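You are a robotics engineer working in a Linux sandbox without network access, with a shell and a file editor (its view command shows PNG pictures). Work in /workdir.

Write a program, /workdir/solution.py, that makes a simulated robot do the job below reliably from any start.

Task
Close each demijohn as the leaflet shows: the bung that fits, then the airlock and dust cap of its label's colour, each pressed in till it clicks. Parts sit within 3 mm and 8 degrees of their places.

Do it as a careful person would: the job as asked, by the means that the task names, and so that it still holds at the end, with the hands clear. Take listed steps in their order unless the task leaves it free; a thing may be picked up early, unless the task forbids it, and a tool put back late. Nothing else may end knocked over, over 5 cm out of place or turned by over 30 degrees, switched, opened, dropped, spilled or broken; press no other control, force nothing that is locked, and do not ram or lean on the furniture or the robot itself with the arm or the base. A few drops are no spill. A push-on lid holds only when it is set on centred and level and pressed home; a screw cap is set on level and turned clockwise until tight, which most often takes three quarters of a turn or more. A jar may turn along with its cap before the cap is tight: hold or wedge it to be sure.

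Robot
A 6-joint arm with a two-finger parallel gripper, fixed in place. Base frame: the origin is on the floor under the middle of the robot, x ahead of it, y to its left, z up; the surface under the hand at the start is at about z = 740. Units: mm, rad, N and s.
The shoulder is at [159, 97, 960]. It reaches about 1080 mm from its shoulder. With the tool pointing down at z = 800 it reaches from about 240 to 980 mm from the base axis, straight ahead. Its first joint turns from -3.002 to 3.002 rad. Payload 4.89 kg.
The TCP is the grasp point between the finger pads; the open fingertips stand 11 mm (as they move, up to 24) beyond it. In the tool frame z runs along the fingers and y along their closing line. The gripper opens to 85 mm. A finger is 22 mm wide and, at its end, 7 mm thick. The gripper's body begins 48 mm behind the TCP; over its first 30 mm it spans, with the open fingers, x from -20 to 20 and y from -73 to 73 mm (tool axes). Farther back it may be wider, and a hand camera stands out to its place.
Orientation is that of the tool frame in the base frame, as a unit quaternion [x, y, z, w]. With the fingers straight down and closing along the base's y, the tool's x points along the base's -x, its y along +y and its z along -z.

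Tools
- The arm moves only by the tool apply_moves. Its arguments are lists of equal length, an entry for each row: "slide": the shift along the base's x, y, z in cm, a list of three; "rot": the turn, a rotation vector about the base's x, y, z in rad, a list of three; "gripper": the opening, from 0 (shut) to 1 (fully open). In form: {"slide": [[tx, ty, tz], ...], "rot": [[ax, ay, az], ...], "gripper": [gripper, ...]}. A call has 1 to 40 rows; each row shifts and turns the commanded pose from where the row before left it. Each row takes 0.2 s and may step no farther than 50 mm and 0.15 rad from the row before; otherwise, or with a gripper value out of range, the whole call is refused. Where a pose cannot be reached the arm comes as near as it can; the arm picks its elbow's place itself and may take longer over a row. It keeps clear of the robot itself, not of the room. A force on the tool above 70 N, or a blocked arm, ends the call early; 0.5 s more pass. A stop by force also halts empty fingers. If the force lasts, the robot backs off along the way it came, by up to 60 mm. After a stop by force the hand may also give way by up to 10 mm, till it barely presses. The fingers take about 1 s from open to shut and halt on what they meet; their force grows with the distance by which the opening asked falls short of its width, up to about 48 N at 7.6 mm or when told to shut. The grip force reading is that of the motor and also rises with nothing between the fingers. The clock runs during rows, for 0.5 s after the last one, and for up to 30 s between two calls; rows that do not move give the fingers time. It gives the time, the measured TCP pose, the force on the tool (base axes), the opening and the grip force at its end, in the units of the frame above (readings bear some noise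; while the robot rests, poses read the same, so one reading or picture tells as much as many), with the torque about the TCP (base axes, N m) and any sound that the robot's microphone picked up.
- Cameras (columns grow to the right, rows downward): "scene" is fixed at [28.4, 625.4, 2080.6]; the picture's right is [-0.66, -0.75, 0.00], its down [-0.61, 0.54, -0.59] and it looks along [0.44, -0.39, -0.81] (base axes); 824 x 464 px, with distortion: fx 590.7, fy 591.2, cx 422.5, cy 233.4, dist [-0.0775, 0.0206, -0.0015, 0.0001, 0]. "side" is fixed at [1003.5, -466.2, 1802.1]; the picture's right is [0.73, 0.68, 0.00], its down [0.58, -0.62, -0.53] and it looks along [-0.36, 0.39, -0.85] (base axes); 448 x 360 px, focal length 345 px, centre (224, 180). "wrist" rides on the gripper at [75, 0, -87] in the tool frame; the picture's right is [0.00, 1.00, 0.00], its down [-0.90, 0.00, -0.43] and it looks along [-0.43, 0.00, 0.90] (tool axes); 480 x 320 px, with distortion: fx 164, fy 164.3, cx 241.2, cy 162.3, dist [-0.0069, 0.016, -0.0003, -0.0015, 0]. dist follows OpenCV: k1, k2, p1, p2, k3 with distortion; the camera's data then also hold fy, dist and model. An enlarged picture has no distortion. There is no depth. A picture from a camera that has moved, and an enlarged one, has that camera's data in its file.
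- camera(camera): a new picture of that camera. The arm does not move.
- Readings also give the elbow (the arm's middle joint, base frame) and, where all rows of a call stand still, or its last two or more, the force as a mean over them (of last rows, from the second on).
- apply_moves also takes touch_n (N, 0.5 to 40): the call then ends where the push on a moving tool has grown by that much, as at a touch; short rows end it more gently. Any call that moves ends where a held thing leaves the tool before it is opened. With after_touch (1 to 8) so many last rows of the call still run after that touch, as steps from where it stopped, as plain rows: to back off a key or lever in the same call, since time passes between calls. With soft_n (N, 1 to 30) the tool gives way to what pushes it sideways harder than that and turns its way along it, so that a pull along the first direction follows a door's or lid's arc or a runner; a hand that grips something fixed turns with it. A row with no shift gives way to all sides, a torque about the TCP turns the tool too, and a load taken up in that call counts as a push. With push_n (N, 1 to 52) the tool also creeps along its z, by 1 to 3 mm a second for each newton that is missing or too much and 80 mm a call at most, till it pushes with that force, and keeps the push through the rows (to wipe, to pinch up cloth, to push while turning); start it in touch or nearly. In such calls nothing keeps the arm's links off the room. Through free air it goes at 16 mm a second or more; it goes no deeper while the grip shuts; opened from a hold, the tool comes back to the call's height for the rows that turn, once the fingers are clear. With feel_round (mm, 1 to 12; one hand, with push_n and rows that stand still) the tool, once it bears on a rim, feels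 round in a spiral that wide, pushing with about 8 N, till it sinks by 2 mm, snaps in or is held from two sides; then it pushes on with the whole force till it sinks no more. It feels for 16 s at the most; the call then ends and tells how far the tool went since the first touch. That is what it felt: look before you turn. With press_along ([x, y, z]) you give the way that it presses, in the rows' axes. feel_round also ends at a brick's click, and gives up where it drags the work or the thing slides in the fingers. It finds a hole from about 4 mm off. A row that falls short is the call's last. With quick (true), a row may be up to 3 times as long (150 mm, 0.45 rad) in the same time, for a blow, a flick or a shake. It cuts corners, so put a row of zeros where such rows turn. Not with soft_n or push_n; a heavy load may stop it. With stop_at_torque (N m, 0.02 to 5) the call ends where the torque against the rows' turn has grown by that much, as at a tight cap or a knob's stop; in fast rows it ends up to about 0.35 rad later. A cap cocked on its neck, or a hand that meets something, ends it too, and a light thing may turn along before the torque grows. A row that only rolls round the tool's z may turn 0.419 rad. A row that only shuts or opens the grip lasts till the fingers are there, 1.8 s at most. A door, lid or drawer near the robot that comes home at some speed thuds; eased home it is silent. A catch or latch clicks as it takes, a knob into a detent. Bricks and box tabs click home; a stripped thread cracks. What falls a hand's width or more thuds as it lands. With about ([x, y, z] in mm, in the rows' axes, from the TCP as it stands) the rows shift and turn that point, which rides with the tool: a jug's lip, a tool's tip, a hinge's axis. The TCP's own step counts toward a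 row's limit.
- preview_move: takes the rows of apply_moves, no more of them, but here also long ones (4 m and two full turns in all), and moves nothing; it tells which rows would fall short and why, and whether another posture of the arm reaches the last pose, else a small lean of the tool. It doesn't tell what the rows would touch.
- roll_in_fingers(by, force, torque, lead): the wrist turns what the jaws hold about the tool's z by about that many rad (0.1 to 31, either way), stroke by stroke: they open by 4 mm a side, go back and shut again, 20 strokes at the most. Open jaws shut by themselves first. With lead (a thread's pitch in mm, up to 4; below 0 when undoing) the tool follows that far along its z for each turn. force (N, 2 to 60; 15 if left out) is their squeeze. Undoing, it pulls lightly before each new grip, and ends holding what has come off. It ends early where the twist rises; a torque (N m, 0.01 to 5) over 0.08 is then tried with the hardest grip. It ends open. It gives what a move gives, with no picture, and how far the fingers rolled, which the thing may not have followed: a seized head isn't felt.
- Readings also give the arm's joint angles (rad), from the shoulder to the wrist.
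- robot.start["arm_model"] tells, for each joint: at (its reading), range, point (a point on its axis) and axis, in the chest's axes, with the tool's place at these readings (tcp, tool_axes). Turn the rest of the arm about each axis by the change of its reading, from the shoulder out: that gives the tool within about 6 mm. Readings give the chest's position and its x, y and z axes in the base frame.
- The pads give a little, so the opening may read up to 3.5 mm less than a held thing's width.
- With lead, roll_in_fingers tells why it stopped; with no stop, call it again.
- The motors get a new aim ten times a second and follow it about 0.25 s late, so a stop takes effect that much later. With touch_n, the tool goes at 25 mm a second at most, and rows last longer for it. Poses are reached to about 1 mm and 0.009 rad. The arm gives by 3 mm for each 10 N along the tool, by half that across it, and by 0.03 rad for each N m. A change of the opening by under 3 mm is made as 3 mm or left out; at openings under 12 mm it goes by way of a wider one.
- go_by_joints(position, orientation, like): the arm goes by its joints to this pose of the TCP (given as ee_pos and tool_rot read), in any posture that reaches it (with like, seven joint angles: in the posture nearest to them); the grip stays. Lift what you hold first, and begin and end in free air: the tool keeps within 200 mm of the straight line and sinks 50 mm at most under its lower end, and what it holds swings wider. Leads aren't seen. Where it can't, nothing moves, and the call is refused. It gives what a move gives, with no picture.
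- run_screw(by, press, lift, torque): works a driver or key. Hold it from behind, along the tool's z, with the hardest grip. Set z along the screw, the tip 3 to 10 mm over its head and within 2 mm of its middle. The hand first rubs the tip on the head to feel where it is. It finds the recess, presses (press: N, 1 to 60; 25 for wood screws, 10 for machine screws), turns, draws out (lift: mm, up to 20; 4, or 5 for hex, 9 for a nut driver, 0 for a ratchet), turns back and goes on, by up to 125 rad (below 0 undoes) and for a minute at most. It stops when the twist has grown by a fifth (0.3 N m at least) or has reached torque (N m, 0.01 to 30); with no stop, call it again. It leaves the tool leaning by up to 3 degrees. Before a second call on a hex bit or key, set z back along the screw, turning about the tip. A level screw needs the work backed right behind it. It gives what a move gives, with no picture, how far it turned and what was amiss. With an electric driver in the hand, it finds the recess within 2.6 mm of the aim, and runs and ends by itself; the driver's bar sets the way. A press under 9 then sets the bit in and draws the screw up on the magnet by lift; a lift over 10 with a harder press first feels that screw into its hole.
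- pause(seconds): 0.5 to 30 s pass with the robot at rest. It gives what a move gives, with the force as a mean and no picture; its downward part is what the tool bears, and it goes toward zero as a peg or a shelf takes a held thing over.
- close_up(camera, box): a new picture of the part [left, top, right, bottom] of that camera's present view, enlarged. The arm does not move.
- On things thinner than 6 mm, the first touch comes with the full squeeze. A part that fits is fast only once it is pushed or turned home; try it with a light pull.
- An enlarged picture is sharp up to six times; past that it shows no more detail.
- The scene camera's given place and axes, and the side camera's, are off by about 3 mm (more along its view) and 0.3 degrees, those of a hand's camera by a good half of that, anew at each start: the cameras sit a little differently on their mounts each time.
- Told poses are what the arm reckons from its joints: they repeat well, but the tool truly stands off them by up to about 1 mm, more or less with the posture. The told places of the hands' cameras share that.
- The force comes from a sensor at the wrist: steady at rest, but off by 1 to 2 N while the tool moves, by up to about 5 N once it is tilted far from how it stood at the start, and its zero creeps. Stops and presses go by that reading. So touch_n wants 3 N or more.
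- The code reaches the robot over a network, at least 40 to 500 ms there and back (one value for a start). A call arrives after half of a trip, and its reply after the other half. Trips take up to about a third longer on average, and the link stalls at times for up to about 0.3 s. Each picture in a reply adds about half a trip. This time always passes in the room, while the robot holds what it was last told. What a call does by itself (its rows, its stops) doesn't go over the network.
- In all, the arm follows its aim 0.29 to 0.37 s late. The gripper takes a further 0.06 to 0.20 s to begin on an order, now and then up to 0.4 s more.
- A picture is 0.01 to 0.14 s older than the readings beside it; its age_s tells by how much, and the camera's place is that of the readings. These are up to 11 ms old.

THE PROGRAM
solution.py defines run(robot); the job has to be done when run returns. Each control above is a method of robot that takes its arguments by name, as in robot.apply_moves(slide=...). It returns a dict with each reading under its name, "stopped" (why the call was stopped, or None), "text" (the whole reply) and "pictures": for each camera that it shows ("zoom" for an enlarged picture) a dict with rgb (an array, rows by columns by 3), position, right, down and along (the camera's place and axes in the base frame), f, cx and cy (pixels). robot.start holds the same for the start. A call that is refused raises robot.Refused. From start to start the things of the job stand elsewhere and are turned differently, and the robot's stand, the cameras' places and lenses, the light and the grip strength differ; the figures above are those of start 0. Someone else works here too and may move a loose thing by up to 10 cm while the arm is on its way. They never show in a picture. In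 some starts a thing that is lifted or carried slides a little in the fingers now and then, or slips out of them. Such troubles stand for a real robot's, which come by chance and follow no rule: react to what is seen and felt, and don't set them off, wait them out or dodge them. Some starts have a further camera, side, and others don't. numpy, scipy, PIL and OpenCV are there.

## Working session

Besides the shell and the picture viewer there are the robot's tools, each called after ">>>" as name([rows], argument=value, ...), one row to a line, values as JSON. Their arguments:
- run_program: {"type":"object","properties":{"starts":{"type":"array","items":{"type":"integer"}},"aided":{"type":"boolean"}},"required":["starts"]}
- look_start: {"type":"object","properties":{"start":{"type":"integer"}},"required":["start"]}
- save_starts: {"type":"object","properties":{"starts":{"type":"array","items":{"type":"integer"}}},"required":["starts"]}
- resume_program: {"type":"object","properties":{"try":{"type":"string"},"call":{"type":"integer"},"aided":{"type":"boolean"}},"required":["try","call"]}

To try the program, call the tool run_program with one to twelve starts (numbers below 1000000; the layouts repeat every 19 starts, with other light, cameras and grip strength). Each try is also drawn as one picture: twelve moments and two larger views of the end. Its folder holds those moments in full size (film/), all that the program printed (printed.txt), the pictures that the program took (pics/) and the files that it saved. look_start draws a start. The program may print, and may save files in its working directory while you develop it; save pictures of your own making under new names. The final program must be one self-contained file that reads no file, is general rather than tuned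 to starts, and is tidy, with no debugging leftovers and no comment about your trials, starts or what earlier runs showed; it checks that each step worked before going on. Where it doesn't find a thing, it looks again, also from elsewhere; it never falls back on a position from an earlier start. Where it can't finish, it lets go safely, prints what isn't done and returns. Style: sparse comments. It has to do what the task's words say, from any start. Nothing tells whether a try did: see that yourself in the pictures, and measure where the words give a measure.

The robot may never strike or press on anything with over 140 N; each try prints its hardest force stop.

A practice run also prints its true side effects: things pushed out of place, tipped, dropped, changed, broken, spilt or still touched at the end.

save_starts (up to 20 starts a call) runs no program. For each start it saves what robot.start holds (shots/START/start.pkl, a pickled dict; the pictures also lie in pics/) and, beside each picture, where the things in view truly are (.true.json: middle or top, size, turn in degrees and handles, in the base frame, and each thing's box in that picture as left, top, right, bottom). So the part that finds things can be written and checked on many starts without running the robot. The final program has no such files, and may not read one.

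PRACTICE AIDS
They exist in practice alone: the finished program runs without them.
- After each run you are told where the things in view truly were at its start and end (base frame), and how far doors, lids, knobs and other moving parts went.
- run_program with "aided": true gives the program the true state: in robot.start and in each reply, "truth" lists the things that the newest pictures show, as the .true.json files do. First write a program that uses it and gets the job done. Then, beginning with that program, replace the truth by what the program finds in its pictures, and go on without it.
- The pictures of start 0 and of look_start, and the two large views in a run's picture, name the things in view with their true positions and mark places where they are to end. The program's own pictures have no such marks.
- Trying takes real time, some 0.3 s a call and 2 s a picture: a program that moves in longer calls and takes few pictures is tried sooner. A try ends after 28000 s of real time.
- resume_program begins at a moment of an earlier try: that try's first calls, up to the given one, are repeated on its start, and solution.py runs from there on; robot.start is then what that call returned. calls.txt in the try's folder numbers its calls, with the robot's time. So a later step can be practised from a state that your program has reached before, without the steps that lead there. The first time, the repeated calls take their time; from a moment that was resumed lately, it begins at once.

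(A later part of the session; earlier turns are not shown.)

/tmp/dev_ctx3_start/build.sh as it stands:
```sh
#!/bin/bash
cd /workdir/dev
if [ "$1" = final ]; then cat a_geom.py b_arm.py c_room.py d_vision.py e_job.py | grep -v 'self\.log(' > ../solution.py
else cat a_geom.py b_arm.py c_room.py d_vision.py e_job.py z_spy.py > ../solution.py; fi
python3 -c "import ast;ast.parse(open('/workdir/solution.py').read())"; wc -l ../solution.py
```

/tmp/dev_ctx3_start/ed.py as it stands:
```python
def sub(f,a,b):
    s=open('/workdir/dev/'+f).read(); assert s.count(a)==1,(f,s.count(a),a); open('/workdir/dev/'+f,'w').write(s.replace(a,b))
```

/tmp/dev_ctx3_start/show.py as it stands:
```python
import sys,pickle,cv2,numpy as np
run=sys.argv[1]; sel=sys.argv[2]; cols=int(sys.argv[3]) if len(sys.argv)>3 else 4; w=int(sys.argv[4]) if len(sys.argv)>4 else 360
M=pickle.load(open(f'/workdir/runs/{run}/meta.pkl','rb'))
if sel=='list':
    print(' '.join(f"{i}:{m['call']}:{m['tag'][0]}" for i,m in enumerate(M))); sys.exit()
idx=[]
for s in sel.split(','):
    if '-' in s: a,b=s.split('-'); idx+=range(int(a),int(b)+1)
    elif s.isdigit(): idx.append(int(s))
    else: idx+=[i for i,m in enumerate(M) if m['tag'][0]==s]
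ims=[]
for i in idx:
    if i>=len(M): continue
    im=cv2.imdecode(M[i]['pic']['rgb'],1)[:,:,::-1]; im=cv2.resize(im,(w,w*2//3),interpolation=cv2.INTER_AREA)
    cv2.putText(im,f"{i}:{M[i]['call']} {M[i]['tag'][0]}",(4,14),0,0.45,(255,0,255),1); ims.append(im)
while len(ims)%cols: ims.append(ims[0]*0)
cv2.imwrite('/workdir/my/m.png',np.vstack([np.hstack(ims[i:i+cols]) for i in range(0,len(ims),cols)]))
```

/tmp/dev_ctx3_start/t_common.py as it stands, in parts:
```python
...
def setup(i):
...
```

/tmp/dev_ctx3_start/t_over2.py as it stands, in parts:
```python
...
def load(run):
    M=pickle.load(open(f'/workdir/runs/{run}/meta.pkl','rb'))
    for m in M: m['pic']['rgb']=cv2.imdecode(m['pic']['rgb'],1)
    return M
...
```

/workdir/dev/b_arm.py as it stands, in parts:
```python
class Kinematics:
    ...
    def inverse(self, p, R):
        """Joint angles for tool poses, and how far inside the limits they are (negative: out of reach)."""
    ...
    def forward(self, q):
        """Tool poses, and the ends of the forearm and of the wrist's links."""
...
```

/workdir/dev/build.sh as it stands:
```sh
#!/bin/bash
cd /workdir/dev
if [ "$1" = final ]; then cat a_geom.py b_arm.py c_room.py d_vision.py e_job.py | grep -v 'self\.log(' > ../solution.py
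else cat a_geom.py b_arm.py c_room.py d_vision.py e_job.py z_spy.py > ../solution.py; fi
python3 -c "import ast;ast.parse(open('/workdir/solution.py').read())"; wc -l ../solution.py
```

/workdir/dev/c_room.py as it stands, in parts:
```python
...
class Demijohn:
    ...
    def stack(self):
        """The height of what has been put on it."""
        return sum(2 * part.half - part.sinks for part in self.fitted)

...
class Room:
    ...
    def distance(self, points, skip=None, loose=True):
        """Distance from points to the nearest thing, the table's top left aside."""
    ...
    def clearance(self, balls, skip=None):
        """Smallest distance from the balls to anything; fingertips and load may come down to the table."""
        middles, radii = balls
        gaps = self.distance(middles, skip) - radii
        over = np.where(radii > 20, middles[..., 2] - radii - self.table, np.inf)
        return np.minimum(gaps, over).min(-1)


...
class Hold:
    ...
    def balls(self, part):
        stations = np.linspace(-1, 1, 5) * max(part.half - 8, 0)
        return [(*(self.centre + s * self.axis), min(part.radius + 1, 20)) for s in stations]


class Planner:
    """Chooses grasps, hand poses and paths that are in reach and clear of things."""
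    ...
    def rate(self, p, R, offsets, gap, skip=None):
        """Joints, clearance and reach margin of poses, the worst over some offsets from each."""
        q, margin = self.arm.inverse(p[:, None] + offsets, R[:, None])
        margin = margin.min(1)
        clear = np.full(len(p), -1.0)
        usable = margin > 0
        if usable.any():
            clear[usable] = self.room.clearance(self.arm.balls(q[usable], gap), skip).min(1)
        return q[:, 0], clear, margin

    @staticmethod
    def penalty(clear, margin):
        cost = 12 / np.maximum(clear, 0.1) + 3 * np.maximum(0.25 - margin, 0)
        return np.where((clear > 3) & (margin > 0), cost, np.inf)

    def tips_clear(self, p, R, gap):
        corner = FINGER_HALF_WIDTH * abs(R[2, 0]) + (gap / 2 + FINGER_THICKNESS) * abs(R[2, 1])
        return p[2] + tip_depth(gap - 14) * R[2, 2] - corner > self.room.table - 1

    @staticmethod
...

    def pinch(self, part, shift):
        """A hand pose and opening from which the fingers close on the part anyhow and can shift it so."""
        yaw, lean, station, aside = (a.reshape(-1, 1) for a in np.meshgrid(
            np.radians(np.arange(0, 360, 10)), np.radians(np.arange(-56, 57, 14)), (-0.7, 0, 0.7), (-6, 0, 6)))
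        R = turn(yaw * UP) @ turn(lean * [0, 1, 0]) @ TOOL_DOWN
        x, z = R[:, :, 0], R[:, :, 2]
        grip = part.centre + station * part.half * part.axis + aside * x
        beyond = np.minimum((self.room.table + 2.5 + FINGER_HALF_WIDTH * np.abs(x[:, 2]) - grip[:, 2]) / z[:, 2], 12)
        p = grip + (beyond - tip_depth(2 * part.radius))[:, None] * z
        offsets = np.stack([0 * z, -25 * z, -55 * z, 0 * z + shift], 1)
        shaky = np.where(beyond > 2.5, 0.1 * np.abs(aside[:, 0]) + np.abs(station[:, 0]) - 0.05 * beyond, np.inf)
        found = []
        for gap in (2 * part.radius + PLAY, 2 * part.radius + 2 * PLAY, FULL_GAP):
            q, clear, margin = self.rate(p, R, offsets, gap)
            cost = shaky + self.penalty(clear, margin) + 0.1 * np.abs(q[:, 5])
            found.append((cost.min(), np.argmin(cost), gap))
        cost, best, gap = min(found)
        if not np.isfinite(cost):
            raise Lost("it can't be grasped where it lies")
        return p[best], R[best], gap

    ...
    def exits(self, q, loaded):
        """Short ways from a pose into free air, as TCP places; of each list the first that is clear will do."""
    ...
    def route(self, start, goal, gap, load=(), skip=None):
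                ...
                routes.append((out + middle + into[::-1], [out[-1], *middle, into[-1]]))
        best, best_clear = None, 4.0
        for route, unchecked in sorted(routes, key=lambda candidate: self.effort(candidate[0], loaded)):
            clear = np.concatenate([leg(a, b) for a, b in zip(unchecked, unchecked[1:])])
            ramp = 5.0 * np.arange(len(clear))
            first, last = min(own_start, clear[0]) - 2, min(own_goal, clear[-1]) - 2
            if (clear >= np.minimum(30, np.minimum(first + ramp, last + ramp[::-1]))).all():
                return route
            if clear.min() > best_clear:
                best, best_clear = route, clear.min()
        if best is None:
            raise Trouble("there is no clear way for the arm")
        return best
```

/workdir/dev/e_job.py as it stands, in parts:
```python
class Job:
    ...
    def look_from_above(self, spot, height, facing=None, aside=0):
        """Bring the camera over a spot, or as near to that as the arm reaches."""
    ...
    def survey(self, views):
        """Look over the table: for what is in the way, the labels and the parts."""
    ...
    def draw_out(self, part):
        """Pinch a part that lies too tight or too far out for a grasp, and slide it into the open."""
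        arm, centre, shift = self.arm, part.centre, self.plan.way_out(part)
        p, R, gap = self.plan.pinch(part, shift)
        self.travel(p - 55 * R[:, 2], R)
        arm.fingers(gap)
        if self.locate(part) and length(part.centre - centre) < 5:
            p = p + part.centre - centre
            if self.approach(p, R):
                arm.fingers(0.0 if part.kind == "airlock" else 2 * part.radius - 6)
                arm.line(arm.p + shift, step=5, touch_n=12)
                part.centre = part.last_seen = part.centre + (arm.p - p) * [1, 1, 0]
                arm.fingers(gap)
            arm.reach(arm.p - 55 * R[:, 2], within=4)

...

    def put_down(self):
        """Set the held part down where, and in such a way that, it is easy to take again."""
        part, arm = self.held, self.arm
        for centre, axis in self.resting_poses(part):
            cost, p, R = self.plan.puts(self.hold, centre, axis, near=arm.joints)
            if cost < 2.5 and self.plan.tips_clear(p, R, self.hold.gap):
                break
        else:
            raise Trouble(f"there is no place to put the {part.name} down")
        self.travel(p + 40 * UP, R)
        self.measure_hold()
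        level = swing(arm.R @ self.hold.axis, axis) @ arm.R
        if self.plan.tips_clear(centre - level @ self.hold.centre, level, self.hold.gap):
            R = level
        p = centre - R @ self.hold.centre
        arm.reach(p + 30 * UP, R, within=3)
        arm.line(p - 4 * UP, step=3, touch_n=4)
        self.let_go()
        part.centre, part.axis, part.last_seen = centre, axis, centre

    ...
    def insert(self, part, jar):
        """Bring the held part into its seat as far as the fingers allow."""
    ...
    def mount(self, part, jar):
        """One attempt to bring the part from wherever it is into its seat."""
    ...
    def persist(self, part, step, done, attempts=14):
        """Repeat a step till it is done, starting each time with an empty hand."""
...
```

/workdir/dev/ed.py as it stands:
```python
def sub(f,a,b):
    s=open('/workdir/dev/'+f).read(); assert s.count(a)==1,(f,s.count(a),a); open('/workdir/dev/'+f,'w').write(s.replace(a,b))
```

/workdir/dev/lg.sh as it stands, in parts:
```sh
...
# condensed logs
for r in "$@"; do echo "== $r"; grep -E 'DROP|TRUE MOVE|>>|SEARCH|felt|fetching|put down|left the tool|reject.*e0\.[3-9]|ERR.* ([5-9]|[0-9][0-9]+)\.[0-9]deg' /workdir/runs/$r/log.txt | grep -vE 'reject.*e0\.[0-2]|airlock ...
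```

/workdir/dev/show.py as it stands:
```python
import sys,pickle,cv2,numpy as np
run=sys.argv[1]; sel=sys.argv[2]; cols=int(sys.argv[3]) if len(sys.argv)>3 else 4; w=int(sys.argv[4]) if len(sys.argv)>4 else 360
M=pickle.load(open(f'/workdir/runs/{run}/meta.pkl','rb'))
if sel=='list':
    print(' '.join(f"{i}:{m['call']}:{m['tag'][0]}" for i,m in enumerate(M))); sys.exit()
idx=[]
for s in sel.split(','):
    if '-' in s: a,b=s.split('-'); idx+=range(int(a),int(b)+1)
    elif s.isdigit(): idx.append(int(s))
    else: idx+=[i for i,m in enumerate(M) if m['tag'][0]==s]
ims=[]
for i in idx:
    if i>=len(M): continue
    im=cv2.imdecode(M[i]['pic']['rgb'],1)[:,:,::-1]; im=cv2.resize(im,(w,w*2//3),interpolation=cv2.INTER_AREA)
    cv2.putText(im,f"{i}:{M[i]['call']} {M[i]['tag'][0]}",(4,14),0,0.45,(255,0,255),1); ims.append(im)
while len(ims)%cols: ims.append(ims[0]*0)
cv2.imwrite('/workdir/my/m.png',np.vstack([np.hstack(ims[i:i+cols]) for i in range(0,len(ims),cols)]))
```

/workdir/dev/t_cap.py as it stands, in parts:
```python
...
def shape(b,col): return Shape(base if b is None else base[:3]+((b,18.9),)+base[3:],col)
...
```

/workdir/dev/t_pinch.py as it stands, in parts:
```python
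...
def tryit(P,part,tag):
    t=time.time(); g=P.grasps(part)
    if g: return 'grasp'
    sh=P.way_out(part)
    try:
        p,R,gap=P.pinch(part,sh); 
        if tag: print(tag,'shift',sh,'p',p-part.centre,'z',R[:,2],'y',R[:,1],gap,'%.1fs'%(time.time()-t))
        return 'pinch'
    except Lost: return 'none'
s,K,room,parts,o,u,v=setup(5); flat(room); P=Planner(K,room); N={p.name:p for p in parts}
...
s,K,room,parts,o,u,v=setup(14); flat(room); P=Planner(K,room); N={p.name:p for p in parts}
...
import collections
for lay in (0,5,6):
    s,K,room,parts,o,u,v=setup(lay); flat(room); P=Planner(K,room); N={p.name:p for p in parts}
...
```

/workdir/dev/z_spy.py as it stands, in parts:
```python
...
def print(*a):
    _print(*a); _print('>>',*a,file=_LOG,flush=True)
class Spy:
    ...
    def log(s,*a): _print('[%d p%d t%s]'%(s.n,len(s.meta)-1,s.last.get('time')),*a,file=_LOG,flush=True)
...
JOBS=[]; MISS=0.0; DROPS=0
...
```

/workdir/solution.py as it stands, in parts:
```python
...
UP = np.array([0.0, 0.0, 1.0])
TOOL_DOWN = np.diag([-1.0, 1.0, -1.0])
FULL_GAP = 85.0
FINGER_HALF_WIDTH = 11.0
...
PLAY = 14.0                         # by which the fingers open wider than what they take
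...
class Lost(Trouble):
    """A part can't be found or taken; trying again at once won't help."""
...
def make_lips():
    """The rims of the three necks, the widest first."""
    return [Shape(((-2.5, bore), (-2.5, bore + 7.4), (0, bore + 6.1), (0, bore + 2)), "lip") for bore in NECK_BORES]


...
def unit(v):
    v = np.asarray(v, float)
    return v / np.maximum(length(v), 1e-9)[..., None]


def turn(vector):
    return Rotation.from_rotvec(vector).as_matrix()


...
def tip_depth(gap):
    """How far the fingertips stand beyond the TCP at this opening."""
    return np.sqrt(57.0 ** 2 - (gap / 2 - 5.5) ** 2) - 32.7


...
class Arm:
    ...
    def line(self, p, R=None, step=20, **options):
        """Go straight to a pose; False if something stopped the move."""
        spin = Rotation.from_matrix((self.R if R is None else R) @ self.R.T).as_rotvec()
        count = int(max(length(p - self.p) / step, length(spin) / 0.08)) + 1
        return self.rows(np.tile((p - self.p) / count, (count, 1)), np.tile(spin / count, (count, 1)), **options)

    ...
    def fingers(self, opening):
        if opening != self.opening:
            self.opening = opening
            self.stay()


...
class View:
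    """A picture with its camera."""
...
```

```bash
cd /workdir/dev && cat > /tmp/p3.py <<'EOF'
import sys,re; sys.path.insert(0,'/workdir/dev')
from ed import sub
s=open('/workdir/dev/c_room.py').read()
a=s.index('    def pinch(self'); b=s.index('    @staticmethod\n    def look_offset')
s=s[:a]+'''    def pinch(self, part, gap, shift):
        """A hand pose from which the fingers close on the part anyhow, and can then shift it so."""
        yaws, leans = np.radians(np.arange(0, 360, 10)), np.radians(np.arange(-56, 57, 7))
        yaw, lean, aside = (a.reshape(-1, 1) for a in np.meshgrid(yaws, leans, (-6, 0, 6)))
        R = turn(yaw * UP) @ turn(lean * [0, 1, 0]) @ TOOL_DOWN
        x, z = R[:, :, 0], R[:, :, 2]
        grip = part.centre + aside * x
        beyond = np.minimum((self.room.table + 2.5 + FINGER_HALF_WIDTH * np.abs(x[:, 2]) - grip[:, 2]) / z[:, 2], 12)
        p = grip + (beyond - tip_depth(2 * part.radius))[:, None] * z
        q, *coming = self.rate(p, R, -np.array([[0], [25], [55]]) * z[:, None], gap, part)
        _, *drawing = self.rate(p, R, np.array([0 * shift, shift]), 2 * part.radius, part)
        cost = self.penalty(*np.minimum(coming, drawing)) + 0.1 * (np.abs(aside[:, 0]) + np.abs(q[:, 5]) - beyond)
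        cost[beyond < 2.5] = np.inf
        if not np.isfinite(cost.min()):
            raise Lost("it can't be grasped where it lies")
        return p[np.argmin(cost)], R[np.argmin(cost)]

'''+s[b:]
open('/workdir/dev/c_room.py','w').write(s)
sub('e_job.py','''        p, R, gap = self.plan.pinch(part, shift)
''','''        gap = min(2 * part.shape.size + PLAY, FULL_GAP)
        p, R = self.plan.pinch(part, gap, shift)
''')
sub('e_job.py','''                arm.fingers(0.0 if part.kind == "airlock" else 2 * part.radius - 6)
                arm.line(arm.p + shift''','''                while arm.squeeze < 8 and arm.opening > 12:
                    arm.fingers(arm.opening - 5)
                arm.line(arm.p + shift''')
EOF
python3 /tmp/p3.py
sed -i 's/p,R,gap=P.pinch(part,sh); /gap=min(2*part.shape.size+PLAY,85); p,R=P.pinch(part,gap,sh)/; s/for lay in (0,5,6)/for lay in (0,)/' t_pinch.py; time python3 t_pinch.py
python3 - <<'EOF'
import pickle
s=pickle.load(open('/workdir/shots/214/start.pkl','rb'))
open('/workdir/dev/z_resume.py','w').write('''
ARM_MODEL=%r
CHEST=%r
def run(robot):
    robot.start['arm_model']=ARM_MODEL; robot.start['chest position']=CHEST
    robot.start['pictures']={n:robot.camera(camera=n)['pictures'][n] for n in ('scene','wrist')}
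    job=Job(robot); room=job.room
    try:
        o,u=np.array([385.6,-667.6,740.]),unit([1,1,0]); room.crate=(o,u); job.eyes.error=np.array([.9,-.4,-5.3])
        N={p.name:p for p in job.parts}; lips=make_lips()
        room.jars=[Demijohn(o+k*124.8*u+196*UP,lip,c) for k,lip,c in ((-1,lips[2],'blue'),(0,lips[1],'yellow'),(1,lips[0],'red'))]
        for jar,b in zip(room.jars,('silicone','cork','rubber')):
            jar.fitted=[N[b+' bung'],N[jar.colour+' airlock']]
            for p in jar.fitted: p.inserted=p.home=True
        room.block=(np.array([144.5,-865.7,740.]),unit([1,-1,0]))
        job.arm.opening=job.arm.gap
        job.survey([View(robot.start['pictures']['scene'])])
        part=N['blue dust cap']; jar=room.jars[0]
        job.persist(part,lambda:job.mount(part,jar),lambda:part.home,5); print('home',part.home)
    except Exception: print(traceback.format_exc())
    finally:
        spy=JOBS[0].robot; pickle.dump(spy.meta,open('meta.pkl','wb'))
''' % (s['arm_model'], list(s['chest position'])))
EOF
cat >> /tmp/spy_add.py <<'EOF'
EOF
python3 - <<'EOF'
import sys; sys.path.insert(0,'/workdir/dev')
from ed import sub
sub('z_spy.py','''    def put_down(self):''','''    def draw_out(self,part):
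        self.log('DRAW OUT',part.name,part.centre,part.axis); super().draw_out(part); self.log('drawn to',part.centre)
    def look_afresh(self,place):
        self.robot.tag=('wide',); self.log('AFRESH',place); super().look_afresh(place)
    def put_down(self):''')
EOF
sed -i 's/DROP|TRUE/DROP|DRAW|AFRESH|TRUE/' lg.sh; ./build.sh && cat z_resume.py >> ../solution.py && head -c 600 z_resume.py
```

```text
214 shift [-56.57  56.57   0.  ] p [-6.26  7.46  8.64] z [ 0.23 -0.27 -0.93] y [0.77 0.64 0.  ] 54.30930413688631 0.9s
pinch
none
0 blue dust cap front ggppgppgppnpp
0 blue dust cap behind ggnnnnngnngpn
0 blue airlock front gggggggggggg
0 blue airlock behind nngggnnggggg
0 silicone bung front ggpgggpgppppp
0 silicone bung behind ggppnppgpgggp
0 rubber bung front ggpgggpgppppp
0 rubber bung behind gpppnppgpgggp
1738 ../solution.py

ARM_MODEL={'at': [-0.9896, -0.02199, 0.0, 1.46904, 1.4467, 1.5708, -0.98943], 'range': [[-2.96706, 2.96706], [-1.65806, 1.95477], [0.0, 0.0], [0.03491, 2.86234], [-1.15192, 4.76475], [-2.96706, 2.96706], [-3.05433, 3.05433]], 'point': [[60.0, 0.0, 0.0], [175.3, 75.8, 0.0], [175.3, 75.8, 0.0], [60.7, 11.6, 424.9], [274.3, -313.5, 473.3], [380.4, -243.8, 473.3], [435.3, -327.3, 373.2]], 'axis': [[0.0, 0.0, 1.0], [0.8358, 0.549, 0.0], [0.0, 0.0, 0.0], [0.8358, 0.549, 0.0], [-0.8358, -0.549, 0.0], [-0.549, 0.8358, 0.0005], [-0.0003, 0.0004, -1.0]], 'slides': [False, False, False, False, False, Fa
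real	0m49.035s
user	0m42.458s
sys	0m5.393s
```

>>> resume_program(try="025_start214", call=227)

```text
start 214: the program ran to its end; ended at 760 s after 62 calls; force stops 0; side effects: none; picture: runs/027_start214/film.png
truly, at the start (base frame, mm): rubber bung middle [428.0, -225.0, 755.0], turned -8.0 degrees; cork bung middle [652.0, -353.0, 755.0], turned 84.0 degrees; silicone bung middle [236.0, -479.0, 755.0], turned 53.0 degrees; red airlock middle [112.0, -659.0, 756.0], turned -93.0 degrees; yellow airlock middle [509.0, -752.0, 756.0], turned -85.0 degrees; blue airlock middle [177.0, -585.0, 756.0], turned 74.0 degrees; red dust cap middle [761.0, -498.0, 747.0], turned 104.0 degrees; yellow dust cap middle [450.0, -444.0, 747.0], turned 128.0 degrees; blue dust cap middle [600.0, -632.0, 747.0], turned -81.0 degrees
truly, at the end (base frame, mm): rubber bung middle [474.0, -580.0, 936.0], turned -34.0 degrees; cork bung middle [386.0, -668.0, 936.0], turned 40.0 degrees; silicone bung middle [297.0, -757.0, 936.0], turned 64.0 degrees; red airlock middle [474.0, -580.0, 966.0], turned 27.0 degrees; yellow airlock middle [386.0, -668.0, 966.0], turned 10.0 degrees; blue airlock middle [297.0, -757.0, 966.0], turned 6.0 degrees; red dust cap middle [761.0, -498.0, 747.0], turned 104.0 degrees; yellow dust cap middle [450.0, -444.0, 747.0], turned 128.0 degrees; blue dust cap middle [289.0, -526.0, 759.0], turned 161.0 degrees; demijohn carrier middle [386.0, -668.0, 838.0], turned -135.0 degrees; airlock block middle [145.0, -866.0, 752.0], turned -135.0 degrees
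blue dust cap: there is no clear way for the arm
blue dust cap: there is no clear way for the arm
blue dust cap: there is no clear way for the arm
blue dust cap: there is no clear way for the arm
blue dust cap: there is no clear way for the arm
home False
```

```bash
cd /workdir && cut -c1-220 runs/027_start214/log.txt | tail -40; tail -32 runs/027_start214/texts.txt | cut -c1-330; python3 dev/show.py 027_start214 list
```

```text
[4 p1 t573.6] reject cork bung e0.16 f1.00 s0.98 x0.11 [ 219.7 -921.9  756.4] [ 0.7 -0.6  0.3] 
[5 p2 t573.6] reject cork bung e0.19 f0.98 s0.99 x0.14 [ 207.9 -909.9  756.3] [ 0.7 -0.7  0.3] 
[6 p3 t573.6] reject blue airlock e0.28 f0.31 s0.00 x0.22 [ 363.2 -585.1  756.1] [-0.9 -0.4  0. ] 
[6 p3 t573.6] reject blue dust cap e0.34 f0.77 s0.01 x0.25 [ 342.4 -584.8  759.4] [ 0.5 -0.9  0. ] 
[9 p5 t592.5] reject silicone bung e0.24 f0.85 s0.58 x0.31 [  398.8 -1361.2   754.5] [-0.9 -0.3  0. ] 
[10 p6 t592.5] reject silicone bung e0.27 f0.94 s0.62 x0.25 [ 766.6 -998.1  754.5] [-0.2 -1.   0. ] 
[13 p8 t605.7] reject silicone bung e0.14 f0.97 s0.73 x0.13 [ 881.9 -917.3  754.6] [-0.3 -1.   0. ] 
[16 p10 t614.7] reject silicone bung e0.31 f0.90 s0.34 x0.21 [  95.5 -317.2  754.3] [0.8 0.6 0. ] 
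[17 p11 t614.7] reject yellow airlock e0.16 f0.76 s0.01 x0.13 [ 442.6 -446.3  775. ] [ 0.  0. -1.] 
[17 p11 t614.7] accept yellow dust cap e0.72 f0.94 s0.00 x0.28 [ 450.  -443.7  747.2] [0. 0. 1.] 
[18 p12 t614.7] reject blue airlock e0.15 f0.41 s0.01 x0.10 [ 343.9 -594.1  774.9] [ 0.  0. -1.] 
[18 p12 t614.7] accept blue dust cap e0.38 f0.85 s0.00 x0.25 [ 342.7 -589.3  758.7] [ 0.3 -1.   0. ] 
[21 p14 t635.3] reject rubber bung e0.15 f0.89 s0.36 x0.13 [ 962.7 -182.2  758.9] [-0.9  0.4  0.3] 
[22 p15 t635.3] reject rubber bung e0.11 f0.91 s0.59 x0.13 [1008.8 -144.2  759.2] [-0.9  0.4  0.3] 
[23 p16 t635.3] reject rubber bung e0.12 f0.87 s0.52 x0.10 [ 918.8 -137.6  758.4] [-0.9  0.4  0.3] 
[24 p17 t635.3] reject rubber bung e0.10 f0.99 s0.84 x0.06 [964.3 -91.9 758.4] [-1.  -0.   0.3] 
[25 p18 t635.3] reject rubber bung e0.14 f0.94 s0.41 x0.11 [861.3 -76.5 758.8] [-0.7  0.6  0.3] 
[26 p19 t635.3] reject silicone bung e0.30 f0.76 s0.04 x0.20 [ 229.6 -224.2  754.4] [0.4 0.9 0. ] 
[27 p20 t635.3] reject red airlock e0.14 f0.63 s0.01 x0.12 [ 771.9 -489.4  756.3] [-0.9 -0.5  0. ] 
[27 p20 t635.3] accept red dust cap e0.64 f0.93 s0.00 x0.27 [ 761.4 -497.1  747.1] [0. 0. 1.] 
[30 p22 t674.2] reject rubber bung e0.13 f0.79 s0.33 x0.10 [1086.7 -305.   759. ] [-0.8  0.5  0.3] 
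[31 p23 t674.2] reject rubber bung e0.09 f0.85 s0.32 x0.09 [1018.2 -240.3  755.2] [0. 0. 1.] 
[32 p24 t674.2] reject rubber bung e0.04 f0.95 s0.60 x0.04 [1042.9 -259.6  759.4] [-0.  1.  0.] 
[33 p25 t674.2] reject cork bung e0.37 f0.26 s0.96 x0.35 [ 459.7 -448.   755.2] [0. 0. 1.] 
[34 p26 t674.2] survey ['blue', 'yellow', 'red'] block (array([ 144.5, -865.7,  740. ]), array([ 0.7, -0.7,  0. ])) leaflet (array([ 800.5, -563.7,  740. ]), array([0.7, 0.7, 0. ])) missing ['rubber bung', 'cork bung', '
[36 p27 t702.4] accept blue dust cap e0.42 f0.87 s0.00 x0.14 [ 343.  -588.6  758.5] [-0.3  1.   0. ] 
[36 p27 t702.4] AFRESH [ 343.  -588.6  758.5]
[39 p29 t707.3] accept blue dust cap e0.46 f0.88 s0.00 x0.29 [ 343.1 -588.8  758.8] [-0.2  1.   0. ] 
[41 p30 t714.2] accept blue dust cap e0.38 f0.90 s0.00 x0.15 [ 343.1 -590.   758.3] [ 0.2 -1.   0. ] 
[41 p30 t714.2] DRAW OUT blue dust cap [ 343.1 -590.   758.3] [ 0.2 -1.   0. ]
[45 p31 t730.2] accept blue dust cap e0.42 f0.89 s0.00 x0.13 [ 343.3 -590.3  757.8] [ 0.3 -1.   0. ] 
[54 p31 t746.8] HEARD None STOP stopped in row 3: the held thing left the tool; the commanded pose is now the measured one gap 19.1 at [328.1, -576.9, 764.6] F [1.0, 2.3, 2.6]
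[59 p31 t758.2] drawn to [ 287.1 -533.7  757.8]
[59 p31 t758.2] AFRESH [ 287.1 -533.7  757.8]
>> blue dust cap: there is no clear way for the arm
>> blue dust cap: there is no clear way for the arm
>> blue dust cap: there is no clear way for the arm
>> blue dust cap: there is no clear way for the arm
>> blue dust cap: there is no clear way for the arm
>> home False
29 close_up {'camera': 'wrist', 'box': [106, 4, 374, 182]}  
30 close_up {'camera': 'wrist', 'box': [72, 126, 152, 179]}  
31 close_up {'camera': 'wrist', 'box': [84, 145, 164, 198]}  
32 close_up {'camera': 'wrist', 'box': [72, 148, 152, 202]}  
33 close_up {'camera': 'wrist', 'box': [286, 152, 366, 205]}  
34 camera {'camera': 'scene'}  
35 apply_moves {} (23, array([-341.3,    8.8, -270.5]), 85.0) time: 702.4 | ee_pos: [352.4, -480.2, 840.3] | tool_rot: [-0.646, 0.697, -0.296, -0.093] | force: [1.1, 0.4, 0.7] | mean force: [1.3, 0.41, 0.96] | ft_torque: [-0.02, 0.19, -0.07] | finger_gap: 85.1 | finger_force: 0.1 | joint angles: [-1.314, 0.44, 0.0, 2.346, 3.409,
36 close_up {'camera': 'wrist', 'box': [219, 71, 321, 139]}  
37 apply_moves {} (15, array([ 24.3, -54.6, 202.6]), 85.0) time: 707.3 | ee_pos: [376.1, -535.4, 1042.4] | tool_rot: [-0.577, 0.81, -0.105, -0.015] | force: [0.7, 0.4, -0.4] | mean force: [0.4, 0.5, -0.17] | ft_torque: [-0.09, 0.12, -0.02] | finger_gap: 85.1 | finger_force: 0.0 | joint angles: [-1.269, 0.197, 0.0, 1.681, 2.087, 
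38 close_up {'camera': 'wrist', 'box': [106, 4, 374, 182]}  
39 close_up {'camera': 'wrist', 'box': [228, 85, 308, 139]}  
40 apply_moves {} (16, array([ -23. ,   56.2, -203.1]), 85.0) time: 714.2 | ee_pos: [353.3, -478.8, 839.8] | tool_rot: [-0.645, 0.699, -0.295, -0.091] | force: [0.8, 0.1, 1.0] | mean force: [1.03, 0.32, 1.01] | ft_torque: [0.04, 0.18, -0.02] | finger_gap: 85.1 | finger_force: 0.2 | joint angles: [-1.311, 0.438, 0.0, 2.347, 3.403
41 close_up {'camera': 'wrist', 'box': [219, 70, 321, 138]}  
42 apply_moves {} (40, array([-50.8, -64.2,   1.7]), 85.0) time: 724.9 | ee_pos: [302.3, -543.3, 840.7] | tool_rot: [0.891, -0.065, 0.358, 0.271] | force: [2.5, 1.9, 0.5] | ft_torque: [-0.12, 0.35, -0.29] | finger_gap: 85.1 | finger_force: 0.1 | joint angles: [-1.663, 0.616, 0.0, 2.318, 3.604, 0.864, 1.878]
43 apply_moves {} (13, array([ -9.4,  -5.1, -46.4]), 85.0) time: 728.3 | ee_pos: [292.6, -547.8, 794.8] | tool_rot: [0.83, -0.302, 0.441, 0.162] | force: [2.3, 1.1, 0.4] | mean force: [2.24, 1.05, 0.31] | ft_torque: [-0.05, 0.32, -0.21] | finger_gap: 85.1 | finger_force: 0.1 | joint angles: [-1.703, 0.791, 0.0, 2.29, 3.751, 0.79
44 apply_moves {} (3, array([0., 0., 0.]), np.float64(54.3)) time: 730.2 | ee_pos: [292.6, -547.8, 794.8] | tool_rot: [0.83, -0.302, 0.441, 0.162] | force: [2.4, 1.0, 0.4] | mean force: [2.24, 1.07, 0.39] | ft_torque: [-0.05, 0.32, -0.2] | finger_gap: 54.5 | finger_force: 0.1 | joint angles: [-1.703, 0.789, 0.0, 2.29, 3.751, 0.7
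45 close_up {'camera': 'wrist', 'box': [183, 118, 298, 195]}  
46 apply_moves {} (3, array([ 9. , -7.6, -7.5]), np.float64(54.3)) time: 732.4 | ee_pos: [301.9, -555.8, 787.4] | tool_rot: [0.83, -0.301, 0.441, 0.161] | force: [2.4, 1.0, 0.0] | mean force: [2.28, 0.81, 0.37] | ft_torque: [-0.08, 0.29, -0.2] | finger_gap: 54.5 | finger_force: 0.0 | joint angles: [-1.679, 0.819, 0.0, 2.253, 3.7
47 apply_moves {'touch_n': 6} (11, array([ 26.4, -21.9, -23.6]), np.float64(54.3)) time: 735.4 | ee_pos: [328.1, -576.9, 763.7] | tool_rot: [0.83, -0.302, 0.441, 0.162] | force: [2.2, 1.3, 0.5] | mean force: [2.0, 1.15, 0.38] | ft_torque: [-0.06, 0.32, -0.21] | finger_gap: 54.5 | finger_force: 0.1 | joint angles: [-1.614, 0.904,
48 apply_moves {} (3, array([0., 0., 0.]), np.float64(49.3)) time: 736.9 | ee_pos: [328.1, -576.9, 763.8] | tool_rot: [0.83, -0.302, 0.441, 0.162] | force: [1.9, 1.5, 0.2] | mean force: [1.92, 1.29, 0.31] | ft_torque: [-0.11, 0.27, -0.22] | finger_gap: 49.2 | finger_force: 0.1 | joint angles: [-1.614, 0.904, 0.0, 2.15, 3.789, 0.
49 apply_moves {} (3, array([0., 0., 0.]), np.float64(44.3)) time: 738.5 | ee_pos: [328.1, -576.9, 763.8] | tool_rot: [0.83, -0.302, 0.441, 0.162] | force: [1.8, 1.1, 0.1] | mean force: [1.95, 1.27, 0.28] | ft_torque: [-0.09, 0.26, -0.17] | finger_gap: 44.6 | finger_force: 0.1 | joint angles: [-1.614, 0.904, 0.0, 2.15, 3.789, 0.
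50 apply_moves {} (3, array([0., 0., 0.]), np.float64(39.3)) time: 740.2 | ee_pos: [328.1, -576.9, 763.8] | tool_rot: [0.83, -0.302, 0.441, 0.162] | force: [1.9, 1.4, 0.3] | mean force: [1.93, 1.29, 0.33] | ft_torque: [-0.1, 0.3, -0.19] | finger_gap: 39.3 | finger_force: 0.1 | joint angles: [-1.614, 0.904, 0.0, 2.15, 3.789, 0.85
51 apply_moves {} (3, array([0., 0., 0.]), np.float64(34.3)) time: 742.2 | ee_pos: [328.1, -576.9, 763.7] | tool_rot: [0.83, -0.302, 0.441, 0.162] | force: [1.7, 1.7, 0.0] | mean force: [1.75, 1.71, 0.21] | ft_torque: [-0.14, 0.24, -0.2] | finger_gap: 34.3 | finger_force: 0.0 | joint angles: [-1.614, 0.904, 0.0, 2.15, 3.789, 0.8
52 apply_moves {} (3, array([0., 0., 0.]), np.float64(29.3)) time: 743.7 | ee_pos: [328.1, -576.9, 763.8] | tool_rot: [0.83, -0.302, 0.441, 0.162] | force: [2.0, 1.9, 0.1] | mean force: [1.74, 1.81, 0.09] | ft_torque: [-0.15, 0.27, -0.24] | finger_gap: 29.0 | finger_force: 0.0 | joint angles: [-1.614, 0.904, 0.0, 2.15, 3.789, 0.
53 apply_moves {} (3, array([0., 0., 0.]), np.float64(24.3)) time: 745.2 | ee_pos: [328.1, -576.9, 763.8] | tool_rot: [0.83, -0.302, 0.441, 0.162] | force: [1.8, 1.7, 0.5] | mean force: [1.79, 1.79, 0.09] | ft_torque: [-0.1, 0.29, -0.21] | finger_gap: 24.4 | finger_force: 0.1 | joint angles: [-1.614, 0.904, 0.0, 2.15, 3.789, 0.8
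54 apply_moves {} (3, array([0., 0., 0.]), np.float64(19.3)) time: 746.8 | ee_pos: [328.1, -576.9, 764.6] | tool_rot: [0.829, -0.303, 0.441, 0.162] | force: [1.0, 2.3, 2.6] | mean force: [0.15, 4.02, 2.11] | ft_torque: [-0.06, 0.2, -0.1] | finger_gap: 19.1 | finger_force: 0.6 | joint angles: [-1.614, 0.904, 0.0, 2.15, 3.793, 0.8
55 apply_moves {} (3, array([0., 0., 0.]), np.float64(14.3)) time: 748.3 | ee_pos: [327.9, -576.9, 765.1] | tool_rot: [0.829, -0.303, 0.442, 0.162] | force: [1.8, 1.7, 2.6] | mean force: [1.77, 1.99, 2.09] | ft_torque: [-0.07, 0.23, -0.17] | finger_gap: 14.9 | finger_force: 1.2 | joint angles: [-1.614, 0.902, 0.0, 2.152, 3.794, 
56 apply_moves {} (3, array([0., 0., 0.]), np.float64(9.3)) time: 750.0 | ee_pos: [327.7, -576.5, 764.9] | tool_rot: [0.828, -0.302, 0.445, 0.162] | force: [1.5, 1.3, 3.2] | mean force: [1.64, 1.46, 2.98] | ft_torque: [-0.13, 0.19, -0.18] | finger_gap: 13.9 | finger_force: 24.4 | joint angles: [-1.616, 0.908, 0.0, 2.152, 3.801, 
57 apply_moves {'touch_n': 12} (19, array([-56.6,  56.6,   0. ]), np.float64(9.3)) time: 754.5 | ee_pos: [272.1, -521.1, 765.0] | tool_rot: [0.829, -0.303, 0.441, 0.162] | force: [2.3, 1.0, 0.1] | mean force: [2.33, 0.95, 0.58] | ft_torque: [-0.11, 0.23, -0.2] | finger_gap: 13.5 | finger_force: 24.1 | joint angles: [-1.766, 0.87
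58 apply_moves {} (3, array([0., 0., 0.]), np.float64(54.3)) time: 756.5 | ee_pos: [272.3, -520.8, 764.3] | tool_rot: [0.829, -0.302, 0.442, 0.163] | force: [2.0, 1.2, 0.1] | mean force: [2.06, 1.08, 0.72] | ft_torque: [-0.07, 0.25, -0.19] | finger_gap: 54.5 | finger_force: 0.1 | joint angles: [-1.766, 0.881, 0.0, 2.356, 3.866, 
59 apply_moves {} (5, array([-34.9,  29.3,  30.8]), np.float64(54.3)) time: 758.2 | ee_pos: [237.1, -491.7, 795.1] | tool_rot: [0.829, -0.302, 0.442, 0.163] | force: [2.4, 0.8, -0.3] | mean force: [2.05, 1.34, -0.29] | ft_torque: [-0.06, 0.23, -0.17] | finger_gap: 54.5 | finger_force: 0.1 | joint angles: [-1.885, 0.754, 0.0, 2.4
60 apply_moves {} (3, array([0., 0., 0.]), 85.0) time: 760.2 | ee_pos: [237.2, -491.7, 795.1] | tool_rot: [0.829, -0.302, 0.442, 0.163] | force: [2.6, 1.4, -0.5] | mean force: [2.3, 0.98, -0.26] | ft_torque: [-0.11, 0.24, -0.25] | finger_gap: 85.1 | finger_force: 0.1 | joint angles: [-1.885, 0.754, 0.0, 2.494, 3.765, 0.695, 2.20
0:3:wide 1:4:far 2:5:far 3:6:far 4:8:wide 5:9:far 6:10:far 7:12:wide 8:13:far 9:15:wide 10:16:far 11:17:far 12:18:far 13:20:wide 14:21:far 15:22:far 16:23:far 17:24:far 18:25:far 19:26:far 20:27:far 21:29:wide 22:30:far 23:31:far 24:32:far 25:33:far 26:34:wide 27:36:locate 28:38:wide 29:39:far 30:41:locate 31:45:locate
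```

```bash
cd /workdir/dev && cat > t_stuck.py <<'EOF'
from t_common import *
exec(open('e_job.py').read())
s,K,room,parts,o,u,v=setup(5); room.to_edge=np.full((181,181),400.); P=Planner(K,room); N={p.name:p for p in parts}
for p in parts: p.centre=None
room.least_stack=65
c=N['blue dust cap']; c.centre=np.array([287.1,-533.7,757.8]); c.axis=unit([.25,-1,0])
p=np.array([237.2,-491.7,795.1]); R=Rotation.from_quat([0.829,-0.302,0.442,0.163]).as_matrix()
q,m=K.inverse(p,R); print(q,m,R)
mid,rad=K.balls(q,85); d=room.distance(mid)-rad; ov=np.where(rad>20,mid[:,2]-rad-740,99); print(np.argmin(d),d.min(),np.argmin(ov),ov.min(),mid[np.argmin(ov)],rad[np.argmin(ov)])
for ways in P.exits(q,False):
    for way in ways:
        j,m=K.inverse(np.array(way),R); ch=[q,*j]
        print(way[-1]-p,m.min(),[room.clearance(K.balls(np.linspace(a,b,20),85)).min().round(1) for a,b in zip(ch,j)],j[-1])
        break
job=Job.__new__(Job); job.room=room; job.kinematics=K; job.plan=P; job.held=None
job.arm=types.SimpleNamespace(joints=q,gap=85,fingers=lambda g:None,follow=lambda w:print('route',[K.forward(x)[0] for x in w]),p=p,R=R)
job.eyes=types.SimpleNamespace(mount=np.array([75,0,-87.]))
try: job.look_from_above(np.r_[c.centre[:2],740],400)
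except Trouble as e: print(e)
EOF
python3 t_stuck.py
```

```text
[-1.88  0.75  2.49  3.76  0.69  2.2 ] 0.29409985392782656 [[ 0.43 -0.64  0.63]
 [-0.36 -0.76 -0.54]
 [ 0.83  0.   -0.56]]
53 -19.609294466821368 10 54.934672493797166 [ 154.39 -421.77  821.93] 27.0
[ 0.  0. 50.] 0.28262355841734266 [np.float64(-19.6)] [-1.88  0.56  2.52  3.59  0.69  2.2 ]
[  0.   0. 110.] 0.2826583122443984 [np.float64(-19.6)] [-1.88  0.32  2.52  3.35  0.69  2.2 ]
[  0.   0. 170.] 0.29409985392782656 [np.float64(-19.6)] [-1.88  0.1   2.48  3.1   0.69  2.2 ]
[  0.   0. 240.] 0.29409985392782656 [np.float64(-19.6)] [-1.88 -0.1   2.4   2.82  0.69  2.2 ]
[  0.   0. 320.] 0.29409985392782656 [np.float64(-19.6)] [-1.88 -0.24  2.27  2.54  0.69  2.2 ]
[-44.39  37.59  88.94] 0.15404620682648584 [np.float64(-66.5), np.float64(-67.2)] [-2.06  0.27  2.65  3.22  0.62  1.94]
[-44.39  37.59 148.94] 0.15404620682648584 [np.float64(-66.5), np.float64(-69.3)] [-2.06  0.    2.6   2.91  0.62  1.94]
[-44.39  37.59 208.94] 0.15404620682648584 [np.float64(-66.5), np.float64(-70.4)] [-2.06 -0.2   2.53  2.63  0.62  1.94]
[-44.39  37.59 278.94] 0.15404620682648584 [np.float64(-66.5), np.float64(-70.4)] [-2.06 -0.35  2.4   2.36  0.62  1.94]
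[-44.39  37.59 358.94] 0.15404620682648584 [np.float64(-66.5), np.float64(-70.3)] [-2.06 -0.44  2.23  2.1   0.62  1.94]
there is no clear way for the arm
```

```bash
cd /workdir/dev && cat > /tmp/p4.py <<'EOF'
import sys,re; sys.path.insert(0,'/workdir/dev')
from ed import sub
sub('c_room.py','''        q, *coming = self.rate(p, R, -np.array([[0], [25], [55]]) * z[:, None], gap, part)
        _, *drawing = self.rate(p, R, np.array([0 * shift, shift]), 2 * part.radius, part)
        cost = self.penalty(*np.minimum(coming, drawing)) + 0.1 * (np.abs(aside[:, 0]) + np.abs(q[:, 5]) - beyond)
        cost[beyond < 2.5] = np.inf
''','''        q, *when_open = self.rate(p, R, np.stack([0 * z, -25 * z, -55 * z, shift - 55 * z], 1), gap, part)
        _, *when_shut = self.rate(p, R, np.array([0 * shift, shift]), 2 * part.radius, part)
        cost = self.penalty(*np.minimum(when_open, when_shut)) + np.where(beyond > 2.5, -0.1 * beyond, np.inf)
        cost += np.abs(lean[:, 0]) + 0.1 * np.abs(aside[:, 0]) + 0.1 * np.abs(q[:, 5])
''')
sub('c_room.py','''            if clear.min() > best_clear:
                best, best_clear = route, clear.min()
''','''            worst = clear[clear < np.maximum.accumulate(clear) - 2].min(initial=clear[-1])      # past a tight start
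            if worst > best_clear:
                best, best_clear = route, worst
''')
EOF
python3 /tmp/p4.py; python3 t_stuck.py | tail -2; ./build.sh && cat z_resume.py >> ../solution.py
```

```text
[-44.39  37.59 358.94] 0.15404620682648584 [np.float64(-66.5), np.float64(-70.3)] [-2.06 -0.44  2.23  2.1   0.62  1.94]
route [array([ 237.2, -491.7,  795.1]), array([ 237.2, -491.7, 1115.1]), array([ 248.58, -492.74, 1279.84]), array([ 248.58, -492.74, 1039.84])]
1739 ../solution.py
```

>>> resume_program(try="025_start214", call=227)

```text
start 214: the program ran to its end; ended at 817 s after 87 calls; force stops 0; side effects: none; picture: runs/028_start214/film.png
truly, at the start (base frame, mm): rubber bung middle [428.0, -225.0, 755.0], turned -8.0 degrees; cork bung middle [652.0, -353.0, 755.0], turned 84.0 degrees; silicone bung middle [236.0, -479.0, 755.0], turned 53.0 degrees; red airlock middle [112.0, -659.0, 756.0], turned -93.0 degrees; yellow airlock middle [509.0, -752.0, 756.0], turned -85.0 degrees; blue airlock middle [177.0, -585.0, 756.0], turned 74.0 degrees; red dust cap middle [761.0, -498.0, 747.0], turned 104.0 degrees; yellow dust cap middle [450.0, -444.0, 747.0], turned 128.0 degrees; blue dust cap middle [600.0, -632.0, 747.0], turned -81.0 degrees
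truly, at the end (base frame, mm): rubber bung middle [474.0, -580.0, 936.0], turned -34.0 degrees; cork bung middle [386.0, -668.0, 936.0], turned 40.0 degrees; silicone bung middle [297.0, -756.0, 936.0], turned 64.0 degrees; red airlock middle [474.0, -580.0, 966.0], turned 27.0 degrees; yellow airlock middle [386.0, -668.0, 966.0], turned 10.0 degrees; blue airlock middle [297.0, -756.0, 966.0], turned 6.0 degrees; red dust cap middle [761.0, -498.0, 747.0], turned 104.0 degrees; yellow dust cap middle [450.0, -444.0, 747.0], turned 128.0 degrees; blue dust cap middle [297.0, -756.0, 999.0], turned -171.0 degrees; demijohn carrier middle [386.0, -668.0, 838.0], turned -135.0 degrees; airlock block middle [145.0, -866.0, 752.0], turned -135.0 degrees
home True
```

```bash
cd /workdir && cut -c1-200 runs/028_start214/log.txt | tail -22; for r in 025_start213 025_start223; do echo == $r; grep -n -B3 -A2 "fell short" runs/$r/log.txt | cut -c1-200; grep -n "short\|could not\|limit" runs/$r/texts.txt | cut -c1-700; done
```

```text
[35 p26 t696.6] accept blue dust cap e0.39 f0.88 s0.00 x0.13 [ 343.1 -588.4  759.2] [ 0.3 -1.   0. ] 
[35 p26 t696.6] AFRESH [ 343.1 -588.4  759.2]
[38 p28 t701.9] accept blue dust cap e0.46 f0.88 s0.00 x0.31 [ 343.1 -588.7  758.9] [ 0.3 -1.   0. ] 
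[40 p29 t708.8] accept blue dust cap e0.38 f0.91 s0.00 x0.13 [ 343.  -590.   758.1] [ 0.2 -1.   0. ] 
[40 p29 t708.8] DRAW OUT blue dust cap [ 343.  -590.   758.1] [ 0.2 -1.   0. ]
[43 p30 t720.4] accept blue dust cap e0.46 f0.93 s0.00 x0.15 [ 343.2 -590.   758.3] [ 0.3 -1.   0. ] 
[52 p30 t740.2] drawn to [ 287.1 -533.4  758.3]
[52 p30 t740.2] AFRESH [ 287.1 -533.4  758.3]
[56 p32 t746.3] accept blue dust cap e0.60 f0.92 s0.00 x0.40 [ 289.2 -534.3  758.8] [ 0.2 -1.   0. ] 
[58 p33 t752.8] accept blue dust cap e0.57 f0.93 s0.01 x0.11 [ 289.2 -534.   759. ] [ 0.2 -1.   0. ] 
[61 p34 t759.2] accept blue dust cap e0.58 f0.94 s0.00 x0.13 [ 289.2 -533.9  759. ] [ 0.2 -1.   0. ] 
[65 p34 t768.1] picked blue dust cap straight True hold [3.2 0.  7.7] [-1. -0.  0.] gap 37.3 36.2
[67 p35 t777.5] hold blue dust cap ['e0.31 f0.25 s0.02 x0.12', 'e0.47 f0.30 s0.00 x0.10', 'e0.28 f0.34 s0.02 x0.09', 'e0.47 f0.29 s0.00 x0.10', 'e0.17 f0.49 s0.01 x0.10', 'e0.26 f0.31 s0.00 x0.12'] mo
[69 p36 t784.1] hold blue dust cap ['e0.45 f0.32 s0.00 x0.10', 'e0.45 f0.26 s0.00 x0.10'] moved [ 0.1  0.  -0. ] turned 0.0 gap 37.3 35.8 
[70 p37 t784.1] mouth off [-0.  -0.5  0.4]
[70 p37 t784.1] mouth e0.77 f0.92 s0.00 x0.41 
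[73 p37 t791.3] depth blue dust cap 9.1 [ 3.8 -0.1  8.3]
[79 p37 t809.1] touch top [0.8 0.1 1.3] [-0.2  0.5  1.4]
[83 p37 t814.4] HEARD snap STOP None gap 13.2 at [297.8, -755.3, 1030.0] F [0.1, 2.1, 23.8]
[83 p37 t814.4] pressed [ 297.8 -755.3 1030. ] [ 0.1  2.3 23.3] True
[83 p37 t814.4] top at [ 0.4  0.5 -0.3]
>> home True
== 025_start213
95-[223 p57 t539.8] pressed [393.5 501.  985.8] [ 6.3  5.1 36.3] True
96-[228 p58 t553.4] accept yellow airlock e0.52 f0.87 s0.00 x0.19 [710.8 415.1 755.6] [ 0.4 -0.9  0. ] 
97-[232 p58 t561.4] picked yellow airlock straight True hold [13.6 -0.  21.9] [-0.9  0.  -0.3] gap 31.6 64.3
98:>> yellow airlock: the arm fell short of its aim
99-[235 p58 t572.8] put down yellow airlock
100-[237 p59 t578.4] hold yellow airlock ['e0.32 f0.96 s0.00 x0.08', 'e0.38 f0.95 s0.01 x0.11', 'e0.37 f0.97 s0.01 x0.12', 'e0.38 f0.98 s0.00 x0.11', 'e0.23 f0.92 s0.02 x0.14', 'e0.35 f0.97 s0.00 x0.0
--
119-[289 p68 t686.9] accept blue dust cap e0.61 f0.91 s0.00 x0.09 [ 30.7 543.8 757.5] [ 0.1 -1.   0. ] 
120-[292 p69 t693.8] accept blue dust cap e0.46 f0.93 s0.00 x0.25 [ 30.7 543.3 758.1] [ 0.1 -1.   0. ] 
121-[296 p69 t701.7] picked blue dust cap straight True hold [ 2.4  0.  13.9] [-0.9 -0.  -0.5] gap 37.2 38.3
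122:>> blue dust cap: the arm fell short of its aim
123-[299 p69 t715.4] put down blue dust cap
124-[302 p70 t725.8] hold blue dust cap ['e0.33 f0.84 s0.06 x0.25', 'e0.52 f0.83 s0.00 x0.19', 'e0.24 f0.93 s0.01 x0.09', 'e0.53 f0.85 s0.00 x0.20', 'e0.24 f0.54 s0.00 x0.17', 'e0.15 f0.55 s0.00 x0.08
234:234 apply_moves {} (16, array([81. , 95.6, 84.9]), 0.0) time: 571.5 | ee_pos: [366.8, 307.5, 949.6] | tool_rot: [-0.214, 0.792, 0.149, 0.552] | force: [4.2, 1.7, -3.7] | ft_torque: [0.14, -0.14, 0.03] | finger_gap: 31.3 | finger_force: 63.2 | joint angles: [0.407, 0.543, 0.0, 2.796, 4.554, 1.457, -0.042] | out of reach, approached as far as the arm can: row 1 (row 1: the arm would meet the robot's body; short by 3.0 mm and 0.0 rad)
297:297 apply_moves {} (40, array([ 433.2, -289.6,   73.1]), np.float64(31.8)) time: 710.4 | ee_pos: [448.1, 226.3, 843.0] | tool_rot: [-0.15, 0.855, 0.088, 0.489] | force: [2.3, 1.1, -3.5] | ft_torque: [0.06, -0.2, -0.07] | finger_gap: 37.2 | finger_force: 37.4 | joint angles: [0.103, 0.873, 0.0, 2.719, 4.616, 1.358, -0.124] | out of reach, approached as far as the arm can: row 38 (row 38: the arm would meet the robot's body; short by 4.0 mm and 0.0 rad)
== 025_start223
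1:>> looking again: the arm fell short of its aim
2-[14 p6 t40.8] calibrated [ 3.  -0.1  0. ] table 745.2 crate [ 455.5 -598.5  745.2] pitch [125.  125.1]
3-[14 p6 t40.8] necks [array([ 368.5, -684.2,  941.7]), array([ 457.3, -596.2,  941.4]), array([ 453. , -600.3,  941. ]), array([ 542. , -512.4,  940.6])] [18.3, 20.9, 23.700000000000003]
1:1 apply_moves {} (32, array([ 197.5, -332.7, -107.5]), 85.0) time: 2.9 | ee_pos: [122.8, -429.5, 1241.4] | tool_rot: [0.0, 1.0, -0.001, 0.0] | force: [-0.4, -0.1, -0.3] | ft_torque: [0.03, -0.04, 0.01] | finger_gap: 85.0 | finger_force: 0.1 | joint angles: [-1.738, -0.155, 0.0, 1.459, 1.306, 1.571, -1.74] | out of reach, approached as far as the arm can: row 4 (row 4: the arm would meet the robot's body; short by 11.0 mm and 0.0 rad)
```

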